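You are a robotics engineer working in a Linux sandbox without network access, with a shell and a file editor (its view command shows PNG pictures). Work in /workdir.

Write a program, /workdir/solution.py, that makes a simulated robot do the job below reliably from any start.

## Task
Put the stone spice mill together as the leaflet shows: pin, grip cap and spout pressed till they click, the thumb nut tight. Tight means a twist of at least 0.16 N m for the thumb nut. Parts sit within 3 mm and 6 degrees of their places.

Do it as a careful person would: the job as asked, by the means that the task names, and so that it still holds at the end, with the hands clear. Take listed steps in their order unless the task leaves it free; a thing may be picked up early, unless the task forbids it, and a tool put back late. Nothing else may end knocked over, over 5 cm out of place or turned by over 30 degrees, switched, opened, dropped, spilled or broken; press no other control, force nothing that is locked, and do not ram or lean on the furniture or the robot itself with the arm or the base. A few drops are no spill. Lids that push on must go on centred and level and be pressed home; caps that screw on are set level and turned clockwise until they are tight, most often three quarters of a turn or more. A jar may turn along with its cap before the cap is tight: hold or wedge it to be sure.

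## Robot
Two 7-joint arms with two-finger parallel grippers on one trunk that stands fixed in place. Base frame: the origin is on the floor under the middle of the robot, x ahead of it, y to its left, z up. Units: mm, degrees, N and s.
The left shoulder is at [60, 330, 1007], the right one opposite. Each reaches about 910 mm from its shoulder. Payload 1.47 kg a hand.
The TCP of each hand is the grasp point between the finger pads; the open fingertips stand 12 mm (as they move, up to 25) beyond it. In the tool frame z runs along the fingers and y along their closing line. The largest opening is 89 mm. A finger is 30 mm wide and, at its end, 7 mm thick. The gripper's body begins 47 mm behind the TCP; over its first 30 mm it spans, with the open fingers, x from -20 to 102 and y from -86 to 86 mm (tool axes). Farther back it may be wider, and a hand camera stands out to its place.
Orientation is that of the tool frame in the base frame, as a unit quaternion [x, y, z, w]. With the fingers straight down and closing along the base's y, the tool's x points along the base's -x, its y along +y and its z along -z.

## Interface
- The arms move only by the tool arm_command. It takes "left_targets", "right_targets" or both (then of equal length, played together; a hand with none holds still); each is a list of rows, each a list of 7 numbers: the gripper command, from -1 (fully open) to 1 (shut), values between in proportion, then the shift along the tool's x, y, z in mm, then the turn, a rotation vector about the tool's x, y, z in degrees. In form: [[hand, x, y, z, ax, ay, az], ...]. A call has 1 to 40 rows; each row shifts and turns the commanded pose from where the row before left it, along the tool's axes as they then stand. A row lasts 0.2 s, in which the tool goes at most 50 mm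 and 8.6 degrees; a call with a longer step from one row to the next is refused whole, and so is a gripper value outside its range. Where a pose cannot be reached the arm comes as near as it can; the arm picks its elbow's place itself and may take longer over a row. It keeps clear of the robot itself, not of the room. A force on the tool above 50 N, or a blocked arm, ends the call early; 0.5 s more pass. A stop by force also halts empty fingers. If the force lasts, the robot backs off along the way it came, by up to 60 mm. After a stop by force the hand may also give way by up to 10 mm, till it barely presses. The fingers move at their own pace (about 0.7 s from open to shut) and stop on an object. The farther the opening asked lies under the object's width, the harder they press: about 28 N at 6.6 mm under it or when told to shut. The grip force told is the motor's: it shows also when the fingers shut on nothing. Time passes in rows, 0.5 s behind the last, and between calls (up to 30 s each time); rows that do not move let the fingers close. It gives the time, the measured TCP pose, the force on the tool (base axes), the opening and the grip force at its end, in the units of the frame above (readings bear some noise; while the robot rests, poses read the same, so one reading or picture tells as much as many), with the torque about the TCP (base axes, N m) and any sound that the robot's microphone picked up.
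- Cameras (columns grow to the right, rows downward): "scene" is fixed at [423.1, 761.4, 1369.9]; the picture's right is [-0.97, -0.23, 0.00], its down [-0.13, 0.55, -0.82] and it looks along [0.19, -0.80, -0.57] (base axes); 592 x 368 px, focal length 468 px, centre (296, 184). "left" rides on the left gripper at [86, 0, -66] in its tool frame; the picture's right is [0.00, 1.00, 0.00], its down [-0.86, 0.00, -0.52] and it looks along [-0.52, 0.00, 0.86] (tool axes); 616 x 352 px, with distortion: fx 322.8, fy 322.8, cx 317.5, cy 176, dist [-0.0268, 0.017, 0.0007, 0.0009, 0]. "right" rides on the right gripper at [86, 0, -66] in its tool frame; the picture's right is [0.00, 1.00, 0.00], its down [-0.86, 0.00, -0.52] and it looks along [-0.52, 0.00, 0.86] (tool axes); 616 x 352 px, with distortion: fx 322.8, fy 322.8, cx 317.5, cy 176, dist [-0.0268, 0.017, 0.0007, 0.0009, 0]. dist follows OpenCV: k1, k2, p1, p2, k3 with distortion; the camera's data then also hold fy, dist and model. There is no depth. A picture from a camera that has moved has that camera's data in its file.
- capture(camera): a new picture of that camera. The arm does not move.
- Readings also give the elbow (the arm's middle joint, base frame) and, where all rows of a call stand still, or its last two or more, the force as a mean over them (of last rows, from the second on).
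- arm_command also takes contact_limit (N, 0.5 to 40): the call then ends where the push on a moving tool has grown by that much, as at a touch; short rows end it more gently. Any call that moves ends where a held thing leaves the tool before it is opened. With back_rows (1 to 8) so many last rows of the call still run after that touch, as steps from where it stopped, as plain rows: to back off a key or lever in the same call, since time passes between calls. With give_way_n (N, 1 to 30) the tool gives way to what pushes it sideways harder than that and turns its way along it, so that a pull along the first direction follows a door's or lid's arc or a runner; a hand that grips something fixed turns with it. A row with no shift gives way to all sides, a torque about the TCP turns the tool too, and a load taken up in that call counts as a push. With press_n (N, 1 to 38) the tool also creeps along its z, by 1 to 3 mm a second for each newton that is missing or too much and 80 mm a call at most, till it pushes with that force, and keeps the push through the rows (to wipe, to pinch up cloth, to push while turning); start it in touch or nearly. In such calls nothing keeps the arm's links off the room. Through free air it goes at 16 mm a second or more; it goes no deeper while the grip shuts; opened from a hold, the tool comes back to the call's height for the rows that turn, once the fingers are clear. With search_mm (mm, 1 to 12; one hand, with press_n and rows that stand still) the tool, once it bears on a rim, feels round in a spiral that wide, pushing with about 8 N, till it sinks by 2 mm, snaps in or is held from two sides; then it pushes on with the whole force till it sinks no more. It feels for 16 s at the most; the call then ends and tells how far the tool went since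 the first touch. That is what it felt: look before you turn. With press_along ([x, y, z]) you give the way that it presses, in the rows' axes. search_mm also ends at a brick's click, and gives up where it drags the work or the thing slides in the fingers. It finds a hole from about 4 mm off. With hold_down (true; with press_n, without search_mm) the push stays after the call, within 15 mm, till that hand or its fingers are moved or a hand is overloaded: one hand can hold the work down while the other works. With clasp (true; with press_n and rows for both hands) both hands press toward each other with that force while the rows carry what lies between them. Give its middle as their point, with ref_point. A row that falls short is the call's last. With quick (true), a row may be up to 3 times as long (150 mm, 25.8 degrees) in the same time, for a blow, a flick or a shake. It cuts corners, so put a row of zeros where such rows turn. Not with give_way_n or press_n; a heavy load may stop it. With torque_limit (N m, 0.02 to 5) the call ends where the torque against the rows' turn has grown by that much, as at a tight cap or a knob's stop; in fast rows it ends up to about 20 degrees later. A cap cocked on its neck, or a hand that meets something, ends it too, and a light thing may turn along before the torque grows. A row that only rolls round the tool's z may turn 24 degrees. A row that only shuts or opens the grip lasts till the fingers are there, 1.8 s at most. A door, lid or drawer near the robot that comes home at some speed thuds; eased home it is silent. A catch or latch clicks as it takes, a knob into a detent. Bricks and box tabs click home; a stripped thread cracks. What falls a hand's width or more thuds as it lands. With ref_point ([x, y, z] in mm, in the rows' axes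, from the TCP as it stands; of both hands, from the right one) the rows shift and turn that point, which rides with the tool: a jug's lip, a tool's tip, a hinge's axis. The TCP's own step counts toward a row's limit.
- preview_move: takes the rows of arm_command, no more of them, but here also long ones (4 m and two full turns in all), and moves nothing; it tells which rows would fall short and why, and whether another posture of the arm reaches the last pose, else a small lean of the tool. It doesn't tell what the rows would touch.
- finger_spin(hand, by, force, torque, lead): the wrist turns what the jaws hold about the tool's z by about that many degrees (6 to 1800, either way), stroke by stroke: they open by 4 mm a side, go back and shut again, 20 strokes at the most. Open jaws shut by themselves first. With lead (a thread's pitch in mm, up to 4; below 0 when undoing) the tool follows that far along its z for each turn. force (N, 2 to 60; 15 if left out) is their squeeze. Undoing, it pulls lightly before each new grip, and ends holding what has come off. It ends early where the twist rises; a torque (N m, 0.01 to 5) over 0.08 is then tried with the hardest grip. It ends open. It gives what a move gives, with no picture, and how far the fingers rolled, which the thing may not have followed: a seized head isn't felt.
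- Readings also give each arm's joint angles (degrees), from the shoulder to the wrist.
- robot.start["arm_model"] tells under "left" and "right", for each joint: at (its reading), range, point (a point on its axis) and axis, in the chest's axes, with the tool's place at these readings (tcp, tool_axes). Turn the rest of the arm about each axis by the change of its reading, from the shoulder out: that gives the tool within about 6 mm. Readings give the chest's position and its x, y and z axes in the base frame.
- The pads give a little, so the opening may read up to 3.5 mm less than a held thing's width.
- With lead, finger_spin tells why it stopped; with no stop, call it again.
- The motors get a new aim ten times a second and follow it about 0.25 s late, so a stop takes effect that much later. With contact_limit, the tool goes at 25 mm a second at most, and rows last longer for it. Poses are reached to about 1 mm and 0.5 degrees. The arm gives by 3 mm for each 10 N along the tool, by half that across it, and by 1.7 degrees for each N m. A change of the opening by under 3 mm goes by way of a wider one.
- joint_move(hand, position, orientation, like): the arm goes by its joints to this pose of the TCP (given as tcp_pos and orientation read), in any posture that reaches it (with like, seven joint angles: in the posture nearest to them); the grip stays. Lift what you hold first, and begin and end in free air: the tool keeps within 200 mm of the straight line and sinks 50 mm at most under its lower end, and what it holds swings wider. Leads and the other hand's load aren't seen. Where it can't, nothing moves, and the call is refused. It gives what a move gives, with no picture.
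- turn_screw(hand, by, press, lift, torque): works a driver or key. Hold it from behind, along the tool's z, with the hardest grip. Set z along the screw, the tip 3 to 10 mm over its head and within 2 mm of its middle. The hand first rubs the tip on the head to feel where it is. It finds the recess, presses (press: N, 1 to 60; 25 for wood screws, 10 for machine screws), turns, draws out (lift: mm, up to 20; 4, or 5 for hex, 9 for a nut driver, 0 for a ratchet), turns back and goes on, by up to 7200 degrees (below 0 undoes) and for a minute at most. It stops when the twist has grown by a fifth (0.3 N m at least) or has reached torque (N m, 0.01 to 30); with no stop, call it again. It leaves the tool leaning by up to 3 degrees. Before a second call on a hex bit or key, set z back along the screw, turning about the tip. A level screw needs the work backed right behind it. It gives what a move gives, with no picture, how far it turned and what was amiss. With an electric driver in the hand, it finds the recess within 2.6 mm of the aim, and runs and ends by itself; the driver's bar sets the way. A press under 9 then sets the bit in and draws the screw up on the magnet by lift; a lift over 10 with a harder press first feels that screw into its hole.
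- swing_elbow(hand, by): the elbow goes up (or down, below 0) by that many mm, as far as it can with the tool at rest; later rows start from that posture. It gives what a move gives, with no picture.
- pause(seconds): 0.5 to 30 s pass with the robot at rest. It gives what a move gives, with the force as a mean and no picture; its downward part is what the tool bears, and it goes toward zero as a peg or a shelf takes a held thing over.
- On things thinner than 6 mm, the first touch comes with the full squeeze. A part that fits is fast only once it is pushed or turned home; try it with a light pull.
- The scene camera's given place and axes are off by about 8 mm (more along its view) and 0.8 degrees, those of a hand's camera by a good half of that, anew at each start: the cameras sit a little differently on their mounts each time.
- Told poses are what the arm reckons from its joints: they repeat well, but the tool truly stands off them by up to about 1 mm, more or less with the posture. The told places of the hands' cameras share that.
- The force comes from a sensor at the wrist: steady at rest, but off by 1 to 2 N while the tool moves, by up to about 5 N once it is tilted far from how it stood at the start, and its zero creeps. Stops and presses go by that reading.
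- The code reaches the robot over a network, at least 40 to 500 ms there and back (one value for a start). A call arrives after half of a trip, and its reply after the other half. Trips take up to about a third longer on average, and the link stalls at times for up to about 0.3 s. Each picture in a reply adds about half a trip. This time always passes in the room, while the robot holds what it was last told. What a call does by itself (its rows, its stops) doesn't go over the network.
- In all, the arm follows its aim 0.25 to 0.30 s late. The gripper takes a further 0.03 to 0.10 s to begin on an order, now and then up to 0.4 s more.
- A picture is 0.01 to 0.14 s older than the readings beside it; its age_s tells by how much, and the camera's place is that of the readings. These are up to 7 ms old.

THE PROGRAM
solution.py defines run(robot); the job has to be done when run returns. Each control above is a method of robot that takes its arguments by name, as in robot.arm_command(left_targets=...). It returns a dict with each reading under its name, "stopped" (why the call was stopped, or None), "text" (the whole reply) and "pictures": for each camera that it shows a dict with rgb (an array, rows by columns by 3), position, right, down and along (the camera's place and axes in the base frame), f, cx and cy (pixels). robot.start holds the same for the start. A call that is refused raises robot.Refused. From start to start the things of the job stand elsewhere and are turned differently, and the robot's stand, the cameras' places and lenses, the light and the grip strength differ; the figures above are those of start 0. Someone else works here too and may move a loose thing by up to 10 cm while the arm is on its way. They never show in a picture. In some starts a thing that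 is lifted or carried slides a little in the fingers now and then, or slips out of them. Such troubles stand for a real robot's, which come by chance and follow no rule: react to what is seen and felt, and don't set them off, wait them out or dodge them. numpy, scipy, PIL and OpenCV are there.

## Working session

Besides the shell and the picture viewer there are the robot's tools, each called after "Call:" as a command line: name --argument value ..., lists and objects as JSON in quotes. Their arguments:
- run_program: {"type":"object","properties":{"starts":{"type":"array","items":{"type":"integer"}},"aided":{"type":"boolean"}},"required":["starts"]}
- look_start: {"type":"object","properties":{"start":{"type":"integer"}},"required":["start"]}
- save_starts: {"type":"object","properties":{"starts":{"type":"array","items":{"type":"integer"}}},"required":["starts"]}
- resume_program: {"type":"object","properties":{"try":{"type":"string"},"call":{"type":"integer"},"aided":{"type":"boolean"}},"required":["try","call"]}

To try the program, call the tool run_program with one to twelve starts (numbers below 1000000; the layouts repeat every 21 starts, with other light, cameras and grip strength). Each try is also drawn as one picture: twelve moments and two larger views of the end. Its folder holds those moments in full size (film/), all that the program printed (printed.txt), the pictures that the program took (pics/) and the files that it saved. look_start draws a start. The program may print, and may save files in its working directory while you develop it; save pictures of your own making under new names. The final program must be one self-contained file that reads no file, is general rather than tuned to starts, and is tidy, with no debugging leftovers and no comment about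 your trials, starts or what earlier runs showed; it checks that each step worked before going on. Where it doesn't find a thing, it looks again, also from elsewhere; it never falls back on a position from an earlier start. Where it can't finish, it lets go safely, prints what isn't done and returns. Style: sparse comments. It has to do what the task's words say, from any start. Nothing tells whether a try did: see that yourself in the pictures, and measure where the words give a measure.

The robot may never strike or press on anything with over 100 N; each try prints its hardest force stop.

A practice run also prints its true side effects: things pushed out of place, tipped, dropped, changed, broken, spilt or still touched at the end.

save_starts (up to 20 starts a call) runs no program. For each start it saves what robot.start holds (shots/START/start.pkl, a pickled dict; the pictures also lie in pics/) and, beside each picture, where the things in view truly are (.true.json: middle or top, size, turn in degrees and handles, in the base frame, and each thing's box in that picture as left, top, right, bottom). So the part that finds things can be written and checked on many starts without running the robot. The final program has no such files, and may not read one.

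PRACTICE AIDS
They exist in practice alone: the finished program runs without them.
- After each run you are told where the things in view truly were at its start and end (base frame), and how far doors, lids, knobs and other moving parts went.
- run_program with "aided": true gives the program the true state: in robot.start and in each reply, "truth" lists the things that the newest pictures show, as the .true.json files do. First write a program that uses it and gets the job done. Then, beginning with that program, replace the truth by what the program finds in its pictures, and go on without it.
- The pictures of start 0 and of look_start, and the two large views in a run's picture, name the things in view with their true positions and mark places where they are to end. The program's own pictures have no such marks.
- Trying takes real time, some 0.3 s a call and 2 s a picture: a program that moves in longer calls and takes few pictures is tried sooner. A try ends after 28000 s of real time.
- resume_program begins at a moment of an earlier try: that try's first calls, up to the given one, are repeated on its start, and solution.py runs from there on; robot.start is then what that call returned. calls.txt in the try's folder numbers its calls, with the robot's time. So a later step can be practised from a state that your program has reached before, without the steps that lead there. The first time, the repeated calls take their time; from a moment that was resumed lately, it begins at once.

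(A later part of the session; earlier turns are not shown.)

View /tmp/m.png

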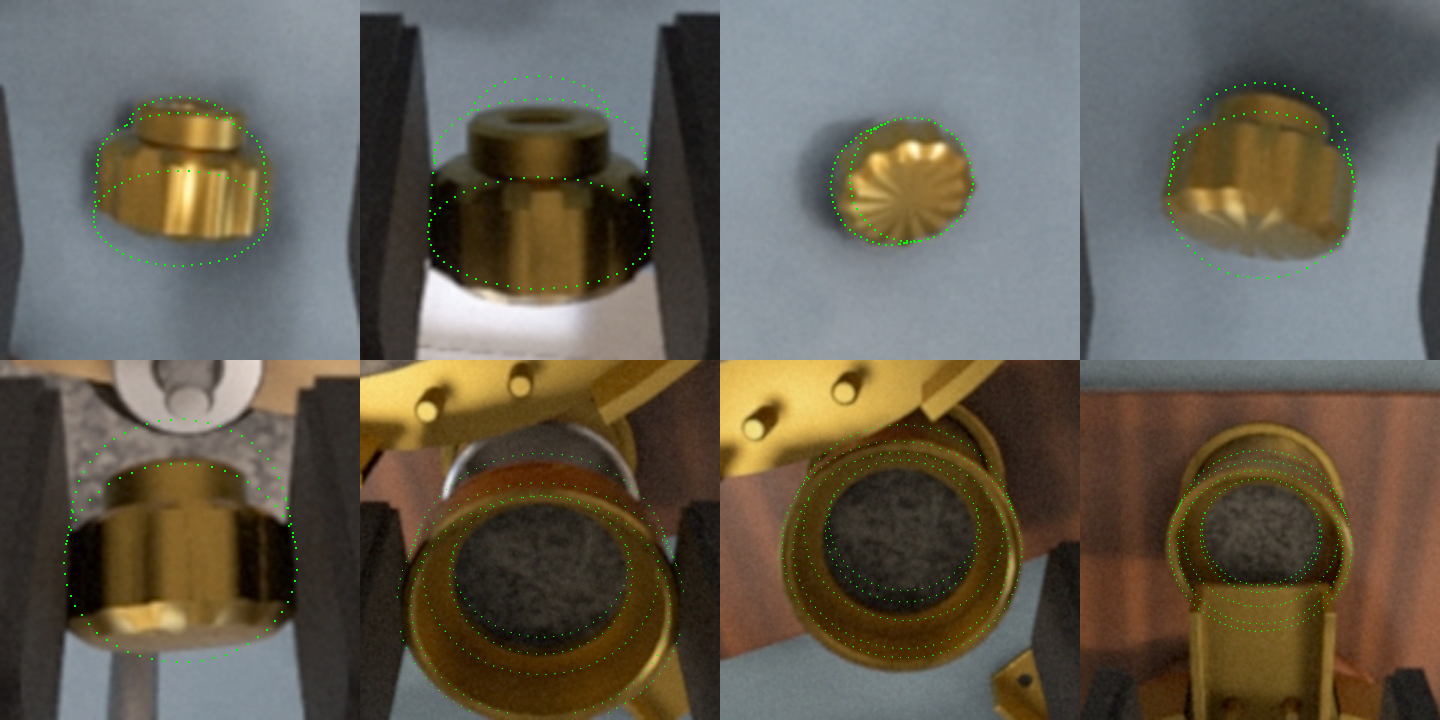

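```bash
cd /workdir/dev; ls -la; wc -l *.py; cat build.sh final.sh
```

```text
total 436
drwxr-xr-x 3 agent agent  4096 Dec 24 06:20 .
drwxr-xr-x 8 agent agent  4096 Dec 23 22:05 ..
-rw-r--r-- 1 agent agent 13256 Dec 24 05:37 10_geom.py
-rw-r--r-- 1 agent agent 14028 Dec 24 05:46 20_sight.py
-rw-r--r-- 1 agent agent  4358 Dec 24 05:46 22_shapes.py
-rw-r--r-- 1 agent agent 22638 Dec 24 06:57 24_scene.py
-rw-r--r-- 1 agent agent 10704 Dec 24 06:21 30_hand.py
-rw-r--r-- 1 agent agent 14612 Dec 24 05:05 40_plan.py
-rw-r--r-- 1 agent agent 28730 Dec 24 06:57 50_job.py
-rw-r--r-- 1 agent agent  3239 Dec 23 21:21 ba.json
-rw-r--r-- 1 agent agent  2798 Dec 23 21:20 ba.py
-rw-r--r-- 1 agent agent  2217 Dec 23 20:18 base0.py
-rw-r--r-- 1 agent agent  2553 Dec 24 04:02 bench.py
-rwxr-xr-x 1 agent agent   171 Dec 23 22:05 build.sh
-rw-r--r-- 1 agent agent   861 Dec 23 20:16 c1.py
-rw-r--r-- 1 agent agent   602 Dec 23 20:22 c2.py
-rw-r--r-- 1 agent agent  2784 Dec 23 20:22 c3.py
-rw-r--r-- 1 agent agent   336 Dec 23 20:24 c4.py
-rw-r--r-- 1 agent agent   501 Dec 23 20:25 c5.py
-rw-r--r-- 1 agent agent  3241 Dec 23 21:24 cal.json
-rw-r--r-- 1 agent agent  2972 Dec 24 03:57 dbg.py
-rw-r--r-- 1 agent agent  1794 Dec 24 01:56 drop.py
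-rw-r--r-- 1 agent agent   996 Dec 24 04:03 e1.py
-rw-r--r-- 1 agent agent   280 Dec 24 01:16 ed.py
-rw-r--r-- 1 agent agent  4373 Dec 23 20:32 ex1.py
-rw-r--r-- 1 agent agent  1824 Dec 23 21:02 ex2.py
-rw-r--r-- 1 agent agent  2132 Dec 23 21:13 ex3.py
-rw-r--r-- 1 agent agent  1494 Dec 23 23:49 ex4.py
-rw-r--r-- 1 agent agent  1989 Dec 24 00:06 ex5.py
-rw-r--r-- 1 agent agent  1169 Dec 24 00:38 ex6.py
-rw-r--r-- 1 agent agent  3579 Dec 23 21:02 exh.py
-rw-r--r-- 1 agent agent  2615 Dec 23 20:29 feas.py
-rwxr-xr-x 1 agent agent   157 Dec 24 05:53 final.sh
-rw-r--r-- 1 agent agent  1107 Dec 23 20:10 k1.py
-rwxr-xr-x 1 agent agent   250 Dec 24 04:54 lg.sh
-rw-r--r-- 1 agent agent  2441 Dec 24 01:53 lib.py
-rw-r--r-- 1 agent agent  1314 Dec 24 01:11 map.py
-rw-r--r-- 1 agent agent   706 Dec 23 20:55 mont.py
-rw-r--r-- 1 agent agent  2784 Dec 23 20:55 off.py
drwxr-xr-x 8 agent agent  4096 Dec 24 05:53 old
-rw-r--r-- 1 agent agent  2845 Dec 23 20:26 prof.py
-rw-r--r-- 1 agent agent   512 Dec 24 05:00 pw.py
-rw-r--r-- 1 agent agent   441 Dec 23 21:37 sv.py
-rw-r--r-- 1 agent agent   491 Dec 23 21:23 t1.py
-rw-r--r-- 1 agent agent  1179 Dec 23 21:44 t10.py
-rw-r--r-- 1 agent agent  1137 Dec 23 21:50 t11.py
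-rw-r--r-- 1 agent agent   880 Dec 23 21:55 t12.py
-rw-r--r-- 1 agent agent  1742 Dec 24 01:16 t13.py
-rw-r--r-- 1 agent agent  1456 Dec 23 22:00 t14.py
-rw-r--r-- 1 agent agent   259 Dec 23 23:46 t15.py
-rw-r--r-- 1 agent agent  3540 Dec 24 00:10 t16.py
-rw-r--r-- 1 agent agent  1141 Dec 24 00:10 t17.py
-rw-r--r-- 1 agent agent   889 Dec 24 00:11 t18.py
-rw-r--r-- 1 agent agent   584 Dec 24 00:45 t19.py
-rw-r--r-- 1 agent agent  4733 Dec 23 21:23 t2.py
-rw-r--r-- 1 agent agent   670 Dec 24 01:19 t20.py
-rw-r--r-- 1 agent agent   814 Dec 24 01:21 t21.py
-rw-r--r-- 1 agent agent   565 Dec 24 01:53 t22.py
-rw-r--r-- 1 agent agent  1331 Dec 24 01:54 t23.py
-rw-r--r-- 1 agent agent   595 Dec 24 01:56 t24.py
-rw-r--r-- 1 agent agent   578 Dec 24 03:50 t25.py
-rw-r--r-- 1 agent agent  2379 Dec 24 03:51 t26.py
-rw-r--r-- 1 agent agent  1241 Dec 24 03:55 t27.py
-rw-r--r-- 1 agent agent   460 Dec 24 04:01 t28.py
-rw-r--r-- 1 agent agent   803 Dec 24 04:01 t29.py
-rw-r--r-- 1 agent agent  1884 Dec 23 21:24 t3.py
-rw-r--r-- 1 agent agent   230 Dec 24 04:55 t30.py
-rw-r--r-- 1 agent agent  1178 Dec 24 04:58 t31.py
-rw-r--r-- 1 agent agent   826 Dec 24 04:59 t32.py
-rw-r--r-- 1 agent agent   546 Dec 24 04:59 t33.py
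-rw-r--r-- 1 agent agent   751 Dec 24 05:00 t34.py
-rw-r--r-- 1 agent agent   837 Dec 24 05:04 t35.py
-rw-r--r-- 1 agent agent  1182 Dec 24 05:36 t36.py
-rw-r--r-- 1 agent agent   444 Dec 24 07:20 t37.py
-rw-r--r-- 1 agent agent  1022 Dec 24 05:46 t38.py
-rw-r--r-- 1 agent agent   754 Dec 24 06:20 t39.py
-rw-r--r-- 1 agent agent  1719 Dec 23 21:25 t4.py
-rw-r--r-- 1 agent agent  2002 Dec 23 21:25 t5.py
-rw-r--r-- 1 agent agent  1992 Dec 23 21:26 t6.py
-rw-r--r-- 1 agent agent   451 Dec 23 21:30 t7.py
-rw-r--r-- 1 agent agent  1363 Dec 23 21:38 t8.py
-rw-r--r-- 1 agent agent   469 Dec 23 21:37 t9.py
-rw-r--r-- 1 agent agent   331 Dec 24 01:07 v1.py
   302 10_geom.py
   273 20_sight.py
    66 22_shapes.py
   396 24_scene.py
   206 30_hand.py
   252 40_plan.py
   564 50_job.py
    48 ba.py
    53 base0.py
    39 bench.py
    13 c1.py
     9 c2.py
    48 c3.py
     4 c4.py
     8 c5.py
    48 dbg.py
    33 drop.py
    14 e1.py
     4 ed.py
    74 ex1.py
    28 ex2.py
    43 ex3.py
    23 ex4.py
    28 ex5.py
    22 ex6.py
    57 exh.py
    53 feas.py
    21 k1.py
    39 lib.py
    24 map.py
    12 mont.py
    38 off.py
    32 prof.py
    10 pw.py
     9 sv.py
     7 t1.py
    20 t10.py
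    21 t11.py
    16 t12.py
    27 t13.py
    20 t14.py
     6 t15.py
    52 t16.py
    14 t17.py
    12 t18.py
    10 t19.py
    64 t2.py
    10 t20.py
    16 t21.py
     7 t22.py
    23 t23.py
     9 t24.py
     7 t25.py
    37 t26.py
    16 t27.py
     6 t28.py
     9 t29.py
    29 t3.py
     5 t30.py
    21 t31.py
    11 t32.py
    10 t33.py
     8 t34.py
    17 t35.py
    17 t36.py
     7 t37.py
    20 t38.py
    15 t39.py
    30 t4.py
    32 t5.py
    25 t6.py
     8 t7.py
    16 t8.py
     7 t9.py
     7 v1.py
  3587 total
#!/bin/bash
cd /workdir/dev; cat [0-9][0-9]_*.py dbg.py $1 > ../solution.py; python3 -m py_compile ../solution.py && python3 -m pyflakes ../solution.py 2>/dev/null | head
#!/bin/bash
cd /workdir/dev; cat [0-9][0-9]_*.py | grep -vE '^\s*(LOG|TRACE|NOTE|SAVE)\(' > ${1:-../solution.py}; python3 -m py_compile ${1:-../solution.py}
```

```bash
cd /workdir/dev; cat 30_hand.py
```

```text
class Trouble(Exception):
    """A step did not work out as planned."""


class Hand:
    def __init__(self, robot, name, world):
        self.robot, self.name, self.world = robot, name, world
        self.side = 1 if name == "left" else -1
        start = robot.start
        self.shoulder = np.add(start["chest position"], start["arm_model"][name]["point"][0])
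        self.asked, self.parked, self.clicked = FULL_OPEN, False, False
        self.part = self.hold = self.span = self.sag = self.table_tint = None
        self.mount, self.heading_for, self.mishaps = MOUNT, None, []
        self.note(start)
        self.aim = self.tool

    def note(self, reply):
        place, orientation, self.force, self.torque, self.joints = (
            np.array(reply[f"{self.name}_{key}"], float) for key in ("tcp_pos", "orientation", "wrist_force", "torque", "joint angles"))
        self.tool = Frame(place, Rotation.from_quat(orientation).as_matrix())
        self.width, self.stopped = float(reply[f"{self.name}_gripper_width"]), reply.get("stopped")
        self.clicked |= bool(re.search("heard:.*(snap|click)", reply.get("text", "")))
        NOTE(self, reply)

    def look(self):
        reply = self.robot.capture(camera=self.name)
        SAVE(self, reply)
        return View(reply["pictures"][self.name], self)

    def radial(self, p):
        return np.degrees(np.arctan2(p[1] - self.shoulder[1], p[0] - self.shoulder[0]))

    def bearing(self, tool):
        return wrap(tool.heading - self.radial(tool.p))

    def stretch(self, tool):
        return np.linalg.norm(wrist_of(tool, self.shoulder)[0] - self.shoulder)

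    def balls(self, tool, width, load=False):
        balls = [carried(tool, hand_balls(round(min(width, FULL_OPEN)))), arm_balls(tool, self.shoulder)]
        if load and self.part:
            balls += [carried(tool @ self.hold - sag * UP, part_balls(self.part)) for sag in {0, self.sag}]
        return np.vstack(balls)

    def strain(self, tool, solids, width, rise):
        """How awkward a pose is that is reached from straight above; infinite where it cannot be had."""
        bearing, stretch = abs(self.bearing(tool)), max(self.stretch(tool), self.stretch(tool + rise * UP))
        if bearing > 130 or not 250 < stretch < FULL_SPAN:
            return np.inf
        gap = self.world.gap(self.balls(tool, width), solids)
        if gap < 1:
            return np.inf
        across = max(0, -self.side * tool.p[1] - 60) / 25
        repeats = sum(np.linalg.norm((tool.p - pose.p)[:2]) < 25 and np.sum(tool.R * pose.R) > 2.9 for pose in self.mishaps)
        return (2.5 * max(0, 5 - gap) + (bearing / 70) ** 2 + across + 6 * repeats
                + max(0, stretch - 600) / 15 + max(0, stretch - EASY_SPAN) + self.parked / 2)

    def line(self, a, b, step=30, swing=7):
        """Poses from a to b; the wrist rolls the way round that its last joint allows."""
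        bearing = self.bearing(a)
        if a is self.aim:
            bearing = self.side * self.joints[6] + wrap(bearing - self.side * self.joints[6])
        begin, end = self.radial(a.p) + bearing, self.radial(b.p) + self.bearing(b)
        if abs(wrap(end - begin)) < 10:
            end = begin + wrap(end - begin)
        start = spin(-begin) @ a.R
        lean = turn_of(start.T @ spin(-end) @ b.R)
        angle = abs(end - begin) + np.linalg.norm(lean)
        count = int(max(1, np.ceil(np.linalg.norm(b.p - a.p) / step), np.ceil(angle / swing)))
        return [Frame(a.p + (b.p - a.p) * t, spin(begin + (end - begin) * t) @ start @ turn(lean * t))
                for t in np.arange(1, count + 1) / count]

    def send(self, steps, **options):
        """Plays steps of the tool; tells whether they were stopped. Raises Trouble when the held part is gone."""
        rows = [[float(np.clip(1 - 2 * self.asked / FULL_OPEN, -1, 1)), *map(float, step)] for step in steps]
        for i in range(0, len(rows), 40):
            self.note(self.robot.arm_command(**{f"{self.name}_targets": rows[i:i + 40]}, **options))
            TRACE(self, rows[i:i + 40], options)
            if self.stopped:
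                break
        if self.stopped or "press_n" in options or self.miss(self.aim) > 3:
            self.aim = self.tool
        elif np.any(steps):
            trust = min(1, 0.3 + np.linalg.norm(np.array(steps)[:, :3], axis=1).sum() / 200)
            self.aim = self.aim + trust * (self.tool.p - self.aim.p)
        if self.part and self.width < self.span - 4.5:
            name, self.part = self.part, None
            self.world.last_seen[name] = self.tool.p
            raise Trouble(f"the {TITLES[name]} slipped out of the fingers")
        return bool(self.stopped)

    def follow(self, poses, wait=0, rest=0, **options):
        steps, most = [], 3 if options.get("quick") else 1
        for pose in poses:
            shift, swing = self.aim.R.T @ (pose.p - self.aim.p), turn_of(self.aim.R.T @ pose.R)
            count = int(max(1, np.ceil(np.linalg.norm(shift) / 45 / most), np.ceil(np.linalg.norm(swing) / 8.4 / most)))
            steps += [[*turn(swing * k / count).T @ shift / count, *swing / count] for k in range(count)]
            self.aim = pose
        return self.send([STILL] * wait + steps + [STILL] * rest, **options)

    def move(self, goal, step=15, **options):
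        return self.follow(self.line(self.aim, goal, step), **options)

    def descend(self, goal, careful=(0,), limit=5):
        """Goes over the goal and straight down to it, slowly near the careful heights; tells whether it touched."""
        height = self.aim.p[2] - goal.p[2]
        poses = self.line(self.aim, goal + height * UP, 4, 2)
        while height > 0:
            height = max(0, height - (1.5 if any(-3 < height - h < 7 for h in careful) else 4.5))
            poses.append(goal + height * UP)
        return self.follow(poses, contact_limit=limit)

    def press(self, force, poses=(), **options):
        return self.follow(poses, rest=5, press_n=force, press_along=(self.tool.R.T @ -UP).tolist(), **options)

    def rise(self, height, step=12):
        self.move(self.within_reach(self.aim + height * UP, FULL_SPAN), step, rest=2)

    def miss(self, goal):
        return np.linalg.norm(goal.p - self.tool.p) + np.linalg.norm(turn_of(goal.R.T @ self.tool.R))

    def open_to(self, width, rows=2):
        self.asked = width
        self.send([STILL] * rows)

    def within_reach(self, tool, span=EASY_SPAN):
        for _ in range(4):
            excess = self.stretch(tool) - span
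            if excess <= 0:
                break
            tool = tool + (excess + 1) * unit((self.shoulder - tool.p) * LEVEL)
        return tool

    def ways(self, goal):
        """Ways to the goal, the lowest first; a part stays near the table for as far as there is room."""
        here, low = self.aim, max(self.aim.p[2], goal.p[2])
        if np.linalg.norm((goal.p - here.p)[:2]) > 50:
            low = max(low, self.world.table_z + (70 if self.part else 140))
        else:
            yield [here, goal]
        if self.part and goal.p[2] > here.p[2] + 70:
            solids, size = self.world.solids(), SHAPES[self.part].high[0]
            for height, share, over in product((12, 35), np.arange(0.8, 0.1, -0.1), (0, 25)):
                bend = here + share * (goal.p - here.p) * LEVEL + height * UP
                if self.world.side_gap((bend @ self.hold).p, solids) > size + 20:
                    yield [here, here + height * UP, bend, Frame([*bend.p[:2], low + over], goal.R), goal + over * UP, goal]
        for height, back in [*product((0, 25, 50, 80, 120, 170, 230), [0]), *product((60, 150, 260), [120])]:
            up = [Frame([*t.p[:2], low + height], t.R) for t in (here, goal)]
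            inward = [t + back * unit((self.shoulder - t.p) * LEVEL) for t in up if back]
            yield [here, up[0], *inward, up[1], goal]
        for height, reach, angle in product((0, 80, 170), (90, 180), range(0, 360, 45)):
            aside = reach * spin(angle)[:, 0]
            up = [Frame([*t.p[:2], low + height], t.R) for t in (here, goal)]
            yield [here, up[0], up[1] + aside, goal + aside, goal]
            yield [here, here + aside, up[0] + aside, up[1], goal]

    def path(self, stops, step, swing):
        span = max(EASY_SPAN, self.stretch(stops[0]), self.stretch(stops[-1]))
        return [self.within_reach(t, span + 0.5) for a, b in zip(stops, stops[1:]) if np.any(a.p != b.p) or b is stops[-1]
                for t in self.line(a, b, step, swing)]

    def route(self, goal):
        solids, width, best = self.world.solids(), max(self.width, self.asked), (-3, None)
        ends = [(t.p[:2], min(4, self.world.gap(self.balls(t, width, True), solids)) - 1) for t in (self.aim, goal)]
        for stops in self.ways(goal):
            slack = 0
            for t in self.path(stops, 12, 5):
                need = min(18, *[gap + 0.2 * np.linalg.norm(t.p[:2] - p) for p, gap in ends])
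                slack = min(slack, self.world.gap(self.balls(t, width, True), solids) - need)
                if slack <= best[0]:
                    break
            best = max(best, (slack, stops), key=first)
            if slack >= 0:
                break
        if best[1] is None:
            raise Trouble(f"the {self.name} hand has no free way")
        return best[1]

    def travel(self, goal):
        self.parked, self.heading_for, step = False, goal, 25 if self.part else 40
        poses = self.path(self.route(goal), step, 7)
        poses[-1:] = self.line(poses[-2] if len(poses) > 1 else self.aim, goal, step / 3, 3)
        if self.follow(poses, rest=2):
            raise Trouble(f"the {self.name} hand was stopped on its way")
        if self.miss(goal) > 3:
            self.move(goal, rest=2)
        if self.miss(goal) > 8:
            raise Trouble(f"the {self.name} hand fell short")

    def park(self):
        """Goes to the side, and there takes the arm's plain posture again."""
        if self.parked:
            return
        home = Frame([350, self.side * 400, self.world.table_z + 300], attitude(0, 10))
        self.follow(self.path(self.route(home), 40, 7), rest=2)
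        if self.stopped or np.linalg.norm(self.tool.p - home.p) > 80:
            raise Trouble(f"the {self.name} hand did not get out of the way")
        if abs(self.joints[2]) > 25 or self.miss(home) > 8:
            self.note(self.robot.joint_move(
                hand=self.name, position=home.p.tolist(), orientation=Rotation.from_matrix(home.R).as_quat().tolist(),
                like=[-14, -46, 0, 146, 0, 70, -14]))
            TRACE(self, [], {"joint_move": 1})
            self.aim = self.tool
        self.parked = True
```

```bash
cd /workdir/dev; sed -n 1,420p 50_job.py
```

```text
LOOSE = ("stone", "rest", "cup", "sieve", "spout", "bar", "grip", "cap", "nut", "spacer", "pin", "steel", "leather")
CLICKS = {"pin": (0, 0, 76), "cap": (0, 0, 19), "spout": (-8, 0, 3)}
FAINT = {"pin": 0.1, "steel": 0.15, "stone": 0.35}
TABLE_GUESS, NUT_TRAVEL, NUT_PITCH = 730.0, 7.5, 1.25
STONE_PLAY, STONE_WEIGHT = np.array([1.1, 0.6, 3.5]), 7.0


class Job:
    def __init__(self, robot):
        self.robot, self.scene = robot, Scene(TABLE_GUESS)
        self.hands = [Hand(robot, name, self.scene) for name in ("left", "right")]
        self.planner = Planner(self.scene, self.hands)
        self.placed, self.done = set(), set()

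    def use(self, hand):
        for other in self.hands:
            if other is not hand or abs(hand.joints[2]) > 60:
                other.park()
        return hand

    def lose(self, name):
        """Forgets where a thing is, and what was done with it."""
        for part in () if name == "base" else (name, *self.scene.riders(name)):
            self.scene.take(part)
            self.placed.discard(part)
            self.done.discard(part)
        raise Trouble(f"the {TITLES[name]} is not where it should be")

    def overlook(self, hand, x, y):
        hand.parked = False
        hand.move(Frame([x, hand.side * y, TABLE_GUESS + 320], attitude(0, 31)), step=40, rest=3)
        return hand.look()

    def survey(self):
        """Looks over the table with both hands, calibrates their cameras, and finds everything."""
        scene, seen, fingers = self.scene, {}, {}
        for hand in self.hands:
            seen[hand] = [self.overlook(hand, 400, 200), self.overlook(hand, 600, 220)]
            fingers[hand] = seen[hand][-1:]
            for width in (45, 8):
                hand.open_to(width, 6)
                fingers[hand].append(hand.look())
            hand.asked = FULL_OPEN
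            seen[hand].append(self.overlook(hand, 780, 180))
            hand.park()
            calibrate(hand, fingers[hand])
            hand.table_tint = table_tint(seen[hand], scene.table_z)
        sure, mill = scene.find_mill([seen[hand][k] for k in (1, 2, 0) for hand in self.hands])
        for hand in self.hands:
            if sure < 0.3:
                seen[hand] += [self.overlook(hand, x, y) for x, y in ((640, 400), (690, 50), (490, 50))]
                hand.park()
                sure, mill = scene.find_mill(seen[hand][3:])
        LOG("mill", round(sure, 2))
        if sure < 0.3:
            raise Trouble("the mill is not in sight")
        views = sum(seen.values(), [])
        scene.table_z = np.mean([calibrate(hand, fingers[hand], seen[hand], mill).p[2] for hand in self.hands]) + 0.4
        scene.put("base", refine(views, "base", Frame([*mill.p[:2], scene.table_z], mill.R), [2, 2, 0, 0, 0, 2]))
        scene.find_table(views)
        sure, leaflet = scene.find_leaflet(views)
        if sure > 0.6:
            scene.put("leaflet", leaflet)
        for group in (LOOSE[:2], LOOSE[2:]):
            for least, name in product((0.45, 0.28), group):
                if name not in scene.things:
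                    scene.find(views, name, least)
            for name in [name for name in group if name not in scene.things]:
                with suppress(Trouble):
                    self.search(name)
        LOG("survey", round(scene.table_z, 1), ERR(scene))

    def view_of(self, name, spot, shift, lowest):
        """A picture of a spot, shifted to the side, from as low as is safe with the named thing anywhere below."""
        scene, solids, options = self.scene, self.scene.solids(), []
        for hand, height in product(self.hands, range(lowest, 351, 40)):
            heading = hand.radial(spot)
            place = spot * LEVEL + spin(heading) @ [-70, shift, scene.table_z + height]
            tool = hand.within_reach(Frame(place, attitude(heading, 31)))
            close = max(0, 20 + SHAPES[name].high[2] - scene.gap(hand.balls(tool, FULL_OPEN), solids))
            options.append((height + 10 * close + np.linalg.norm(spot - hand.shoulder) + 150 * hand.parked, hand, tool))
        _, hand, tool = min(options, key=first)
        self.use(hand).asked = FULL_OPEN
        hand.travel(tool)
        return hand.look()

    def sightings(self, name):
        """Looks where a thing was last seen, then over the whole table, and checks each lead from two sides."""
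        scene, checked = self.scene, []
        centre = np.append(scene.corners.mean(0), scene.table_z)
        last = scene.last_seen.get(name, centre)
        spots = [centre + 0.6 * (np.append(p, scene.table_z) - centre)
                 for p in (*scene.corners, *(scene.corners + np.roll(scene.corners, 1, 0)) / 2)]
        for spot in [last, *sorted(spots, key=lambda p: np.linalg.norm(p - last))]:
            wide = self.view_of(name, spot, 0, 230)
            self.follow_others(wide, name)
            leads = [at @ SHAPES[name].middle for sure, at in scene.locate([wide], name, True)[:3] if sure > 0.2]
            LOG("glimpse", name, [p.round() for p in leads])
            for lead in leads + [spot] * (spot is last):
                if all(np.linalg.norm((lead - other)[:2]) > 35 for other in checked):
                    checked.append(lead)
                    views = [self.view_of(name, lead, shift, 130) for shift in (-100, 100)] + [wide]
                    for sure, at in scene.locate(views, name, True, lead)[:1]:
                        LOG("checked", name, round(sure, 2), at.p.round(1), round(at.tilt), POSE(name, at), "wide", SHOT(wide))
                        yield sure, at, views

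    def search(self, name):
        scene, best = self.scene, (0, None, None)
        for sighting in self.sightings(name):
            best = max(best, sighting, key=first)
            if best[0] > 0.32:
                break
        if best[0] < 0.22:
            raise Trouble(f"the {TITLES[name]} is not in sight")
        scene.note(best[2], name, best[1])
        if scene.near_seat(name, scene.things[name], 15 if name == "stone" else 6):
            self.seated(name, name not in (*CLICKS, "nut", "stone"))

    def seated(self, name, fits):
        self.scene.carriers[name] = "stone" if name == "bar" else SEATS[name][0]
        self.placed.add(name)
        if fits:
            self.done.add(name)

    def follow_mill(self, view):
        """Measures the mill anew; tells whether it is still about where it was."""
        scene, before = self.scene, self.scene.things["base"]
        found, sure = None, -1
        for rise in (0, -1.5, 1.5):
            if sure < 0.68:
                guess = Frame([*before.p[:2], scene.table_z + rise], before.R)
                found, sure = max((found, sure), scene.track(view, "base", guess, within=10, height=0.5), key=itemgetter(1))
        LOG(" mill", (found.p - before.p).round(1), round(wrap(found.yaw - before.yaw), 1), round(sure, 2), OFF("base", found))
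        if sure < 0.35 or apron(view, found) < -0.3:
            return False
        scene.put("base", found)
        return True

    def find_mill(self, hand):
        """Looks for the mill from high above where it was, and once more from farther back if in doubt."""
        scene, best, middle = self.scene, (0, None), self.scene.things["base"].p + 90 * UP
        heading = hand.radial(middle)
        R = spin(heading - hand.tool.heading) @ hand.tool.R if hand.part else attitude(heading, 31)
        eye = Frame(R=R) @ hand.mount
        for ahead in (0.12, 0.3):
            ray = eye.R @ [0, -ahead, 1]
            hand.travel(hand.within_reach(Frame(middle + 340 * ray / ray[2] - eye.p, R)))
            view = hand.look()
            if hand.part:
                view.ignore_load()
            best = max(best, scene.find_mill([view]), key=first)
            LOG(" mill found", round(best[0], 2), best[1] and (best[1].p - scene.things["base"].p).round(1), best[1] and OFF("base", best[1]))
            if best[0] > 0.45:
                break
        if best[0] < 0.3:
            raise Trouble("the mill is not in sight")
        scene.put("base", best[1])

    def follow_seat(self, view, name):
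        """Measures the mill and the part of it that the named one goes on."""
        scene = self.scene
        if not self.follow_mill(view):
            return False
        if name == "bar":
            self.stone_error(view)
        elif SEATS[name][0] == "stone":
            stone = scene.things["stone"]
            bar, sure = scene.track(view, "bar", scene.things["bar"], within=1, swing=9)
            slack = wrap(bar.yaw - stone.yaw, 180)
            LOG(" on bar", round(slack, 1), round(sure, 2), OFF("stone", stone))
            if sure > 0.25:
                scene.put("stone", stone @ Frame(R=spin(slack - np.clip(slack, -0.7, 0.7))))
                scene.things["bar"] = Frame(scene.things["bar"].p, bar.R)
        elif name == "sieve":
            cup, sure = scene.track(view, "cup", scene.things["cup"], within=3)
            LOG(" on cup", (cup.p - scene.things["cup"].p).round(1), round(sure, 2), OFF("cup", cup))
            if sure > 0.3:
                scene.put("cup", cup)
        return True

    def follow_others(self, view, skip):
        for name in LOOSE:
            if name in self.scene.things and name not in self.placed and name != skip and not self.scene.carriers.get(name):
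                sure, share = judge([view], name, self.scene.things[name], self.scene.screens(name))
                if share > 0.8 and sure < 0.2 and self.scene.track(view, name, self.scene.things[name])[1] < 0.25:
                    LOG(" lost sight of", name)
                    self.scene.find([view], name)

    def close_on(self, name, grasp):
        """Measures a thing from just above, goes down and shuts the fingers on it."""
        scene, hand, at = self.scene, self.use(grasp.hand), self.scene.things[name]
        hold, hand.asked, fallen = grasp.tool.inverse @ at, grasp.opening, at.tilt > 6
        heights = (at @ SHAPES[name].points)[:, 2] - (at @ grasp.point)[2]
        hand.travel(hand.within_reach(grasp.tool + max(self.planner.rise(name, at), heights.max() + 15) * UP, FULL_SPAN))
        view = hand.look()
        found, sure = scene.track(view, name, at, swing=12 if name == "stone" else 6 * (name in KEYED or fallen))
        LOG(" pick", name, (found.p - at.p).round(1), round(wrap(found.yaw - at.yaw), 1), round(sure, 2), POSE(name, found) if fallen else OFF(name, found))
        if sure < FAINT.get(name, 0.2):
            self.lose(name)
        scene.put(name, found)
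        self.follow_others(view, name)
        tool = found @ hold.inverse
        if scene.gap(hand.balls(tool, hand.asked), self.planner.obstacles(name, at)) < -0.5:
            raise Trouble(f"the way to the {TITLES[name]} is blocked")
        hand.descend(tool - 2.5 * grasp.shallow * UP, limit=3)
        if hand.tool.p[2] > tool.p[2] + (5 if fallen else 2.5):
            self.lose(name)
        hand.open_to(0, 3)
        LOG(" shut", hand.width, (hand.tool.p - tool.p).round(1), hand.force)
        if not max(0.8, grasp.width - 4.5 - 3 * fallen) < hand.width < grasp.width + 3 + 4 * fallen:
            self.lose(name)
        return hand, centred(hand.tool.inverse @ found, hold, grasp.point)

    def take_hold(self, name, grasp):
        hand, hand.hold = self.close_on(name, grasp)
        hand.part, hand.span, hand.sag = name, hand.width, 0
        self.scene.take(name)
        self.placed.discard(name)
        return hand

    def slide(self, move):
        """Draws the stone or the mill along the table."""
        scene, name = self.scene, move.name
        hand, hold = self.close_on(name, move.grasp)
        before = scene.things[name]
        hand.move(Frame(hand.aim.p + (move.stop @ hold.inverse.p - hand.aim.p) * LEVEL, move.stop.R @ hold.R.T), 4, rest=2)
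        LOG(" slid", name, hand.force, hand.torque, hand.width, hand.stopped)
        after = hand.tool @ hold
        scene.put(name, Frame([*after.p[:2], before.p[2]], spin(after.yaw)))
        hand.asked = move.grasp.opening
        hand.move(hand.within_reach(hand.aim + 75 * UP, FULL_SPAN), 12, wait=3, rest=2)
        if name == "base":
            return self.find_mill(hand)
        found, sure = scene.track(hand.look(), name, scene.things[name], within=15, swing=24)
        LOG(" slid to", (found.p - scene.things[name].p).round(1), round(wrap(found.yaw - after.yaw)), round(sure, 2), OFF(name, found))
        scene.put(name, found)
        if sure < 0.55:
            scene.take(name)

    def has_slid(self, hand, view):
        """Checks how the part sits in the fingers."""
        name, held = hand.part, hand.tool @ hand.hold
        if name == "stone" and fit_stone(view, held, 6, 8, ())[1] < 0.25:
            raise Trouble("the top stone hangs askew in the fingers")
        found, sure = plumb(view, name, held, np.arange(-24, 13, 1.5), ())
        LOG(" held", name, (found.p - held.p).round(1), round(sure, 2), round(judge([view], name, held)[0], 2), OFF(name, held), XY(view, name, held))
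        if name in (*FAINT, "leather") or abs(found.p[2] - held.p[2]) < 2.5 or sure < max(0.35, judge([view], name, held)[0] + 0.12):
            return False
        hand.hold = hand.tool.inverse @ refine([view], name, found, [0.5, 0.5, 2, 0.5, 0.5, name in KEYED])
        return True

    def hover(self, hand, stop=None):
        """Brings the held part over its seat or the stop, as the picture there shows both; gives the frame to let go in."""
        scene, name, measured = self.scene, hand.part, False
        for _ in range(5):
            goal = stop or scene.seat(name)
            place = self.planner.landing(name, hand, hand.hold, hand.span + 1.5, goal).place
            if place is None:
                raise Trouble(f"the {TITLES[name]} cannot be set down as it is held")
            hand.travel(Frame(goal.p + self.planner.rise(name, goal) * UP, place.R) @ hand.hold.inverse)
            view = hand.look()
            if self.has_slid(hand, view):
                continue
            if stop:
                return place
            view.ignore_load()
            if not self.follow_seat(view, name) and not measured:
                self.find_mill(hand)
                measured = True
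                continue
            place = scene.seat(name) @ goal.inverse @ place
            if np.linalg.norm((place.p - hand.tool @ hand.hold.p) * LEVEL) < 6:
                return place
        raise Trouble(f"the place for the {TITLES[name]} could not be measured")

    def release(self, hand, at, rise):
        name, hand.part = hand.part, None
        hand.asked = hand.span + 1.5 + ROOM_TO_RELEASE
        self.scene.put(name, at)
        hand.move(hand.within_reach(hand.aim + rise * UP, FULL_SPAN), 12, wait=2, rest=2)

    def set_aside(self, hand, stop):
        name, place = hand.part, self.hover(hand, stop)
        drop = place.p[2] - stop.p[2]
        hand.descend(place @ hand.hold.inverse - (0 if drop else 4) * UP, (4,), limit=3)
        LOG(" aside", name, round(place.tilt), (hand.tool @ hand.hold.p - place.p).round(1), hand.force)
        self.release(hand, Frame(stop.p, place.R), height_of(name, place) + 15)

    def lower(self, hand, place):
        """Takes the held part down to its place, feeling for the way where it bears; tells whether it got there."""
        name, hand.clicked = hand.part, False
        drop, goal = place.p[2] - self.scene.seat(name).p[2], place @ hand.hold.inverse
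        beyond, near = 0 if drop > 1 else 2.5, 5 if name in CLICKS else 2.5

        def short():
            return hand.tool.p[2] - goal.p[2]

        hand.descend(goal - beyond * UP, (beyond, SEATS[name][2] - drop + beyond))
        LOG(" down", name, (hand.tool.p - goal.p).round(1), hand.force, hand.clicked)
        if name == "stone":
            return short() < 40
        if name in ("leather", "grip") and short() < SEATS[name][2] - drop - 6:
            if short() > near:
                hand.descend(goal, limit=7)
            return True
        for spiral in (2 if name in ("leather", "grip") else 4, 4, 4):
            if short() < (near if name in ("cap", "sieve") else 2.5) or hand.clicked:
                break
            near = 1.4 if name == "sieve" else near
            if name == "bar" and short() < 13:
                middle = Frame(hand.tool @ hand.hold.p)
                hand.press(4, [moved(hand.aim, [*1.2 * spin(a)[0], 0, 0, 2.5 * np.sin(np.radians(a / 2.5))], middle) for a in range(0, 901, 45)])
            else:
                hand.press(8, search_mm=spiral)
            LOG(" felt", (hand.tool.p - goal.p).round(1), hand.force, hand.clicked)
        for force in (12, 18) if name in CLICKS and short() < near else ():
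            if not hand.clicked:
                hand.press(force)
                LOG(" pressed", force, (hand.tool.p - goal.p).round(1), hand.force, hand.clicked)
        return hand.clicked or short() < near

    def insert(self, hand):
        scene, name = self.scene, hand.part
        for _ in range(2):
            place = self.hover(hand)
            if self.lower(hand, place):
                return self.leave(hand, Frame([*place.p[:2], scene.seat(name).p[2]], place.R))
            hand.rise(scene.seat(name).p[2] + SEATS[name][2] + 22 - (hand.tool @ hand.hold).p[2])
        if name == "bar":
            self.done.discard("stone")
        raise Trouble(f"the {TITLES[name]} does not go on")

    def leave(self, hand, at):
        """Lets go of a part on its seat, and looks whether it stays there."""
        scene, name = self.scene, hand.part
        if name == "stone":
            at = self.centre_stone(hand)
        elif name == "cap" and hand.clicked:
            self.turn_stone_back(hand)
            at = scene.seat(name)
        astray = (hand.tool @ hand.hold.p - at.p) * LEVEL
        self.release(hand, at, SEATS[name][2] + 25)
        self.seated(name, False)
        view = hand.look()
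        self.follow_mill(view)
        if name == "stone":
            fits = (abs(self.stone_error(view)) < STONE_PLAY).all()
        else:
            found, sure = max((plumb(view, name, scene.things[name] + share * astray, np.arange(-3, 4, 1.5), scene.screens(name))
                               for share in (0, 0.5, 1)), key=itemgetter(1))
            LOG(" placed", name, (found.p - scene.things[name].p).round(1), round(sure, 2), OFF(name, scene.things[name]))
            fits = hand.clicked if name in CLICKS else name != "nut"
            if sure < FAINT.get(name, 0.2) and not hand.clicked:
                self.lose(name)
        if fits:
            self.done.add(name)

    def stone_error(self, view):
        """Measures the stone on the mill: how far it is off along its slot, across it, and in yaw."""
        scene = self.scene
        found, sure = scene.track(view, "stone", scene.things["stone"], within=4, swing=6)
        if sure > FAINT["stone"]:
            scene.put("stone", found)
        error = scene.seat("stone").inverse @ scene.things["stone"]
        LOG(" stone", error.p[:2].round(2), round(error.yaw, 1), round(sure, 2), OFF("stone", found))
        return np.append(error.p[:2], error.yaw)

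    def centre_stone(self, hand):
        """Nudges the held stone until its eye is centred on the pin, as the drive bar needs it; gives its frame."""
        scene, floor = self.scene, hand.aim.p[2] - 1
        for ease in np.linspace(0.5, 1, 9):
            view, held = hand.look(), hand.tool @ hand.hold
            scene.put("stone", Frame([*held.p[:2], scene.seat("stone").p[2]], spin(held.yaw)))
            self.follow_mill(view)
            error, at = self.stone_error(view), scene.things.pop("stone")
            hand.hold = hand.tool.inverse @ at
            if (abs(error) < ease * STONE_PLAY).all() or ease == 1:
                return at
            seat = scene.seat("stone")
            goal = Frame(seat.p, at.R if abs(error[2]) < 1.5 else seat.R) @ hand.hold.inverse
            goal.p[2] = floor
            hand.follow([hand.aim + 3 * UP, goal + 3 * UP, goal + 3 * UP, goal + UP, goal], rest=1)

    def turn_stone_back(self, hand):
        """Turns the stone by its capped peg to where the leaflet shows it, with some more for the arm's give."""
        stone = self.scene.things["stone"]
        error = wrap(self.scene.seat("stone").yaw - stone.yaw)
        if abs(error) > 3.5:
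            angles = np.sign(error) * np.arange(1, abs(error) + 3)
            hand.follow([moved(hand.aim, [0, 0, 0, 0, 0, angle], Frame(stone.p)) for angle in angles], contact_limit=16)
            LOG(" turned back", round(error, 1), hand.force, hand.stopped)
            self.scene.put("stone", stone @ Frame(R=spin(error)))

    def poke(self, name):
        """Presses a part home with the shut fingertips."""
        scene = self.scene
        point, solids = scene.things[name] @ CLICKS[name], scene.solids([name])
        poses = [(hand, grasp_at(point, 0, heading, lean), lean) for hand in self.hands for lean in (4, 8, 12, 18, 24)
                 for heading in (scene.things[name].yaw + np.arange(0, 360, 180 if name == "spout" else 15))]
        cost, hand, tool = min(((hand.strain(tool + (name == "spout") * 17 * UP, solids, 0, 30) + lean / 3, hand, tool) for hand, tool, lean in poses), key=first)
        if cost == np.inf:
            raise Trouble(f"no hand can press on the {TITLES[name]}")
        self.use(hand).asked = 0
        hand.travel(tool + 40 * UP)
        before = scene.things[name]
        if not self.follow_seat(hand.look(), name):
            return self.find_mill(hand)
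        tool, hand.clicked = scene.things[name] @ before.inverse @ tool, False
        hand.descend(tool - 2 * UP, (4,))
        for force in (15, 28):
            if not hand.clicked:
                hand.press(force)
                LOG(" poked", force, (hand.tool.p - tool.p).round(1), hand.force, hand.clicked)
        home = hand.clicked or -2.5 < hand.tool.p[2] - tool.p[2] < 0.8
        hand.rise(40)
        if not home:
            self.lose(name)
        self.done.add(name)
```

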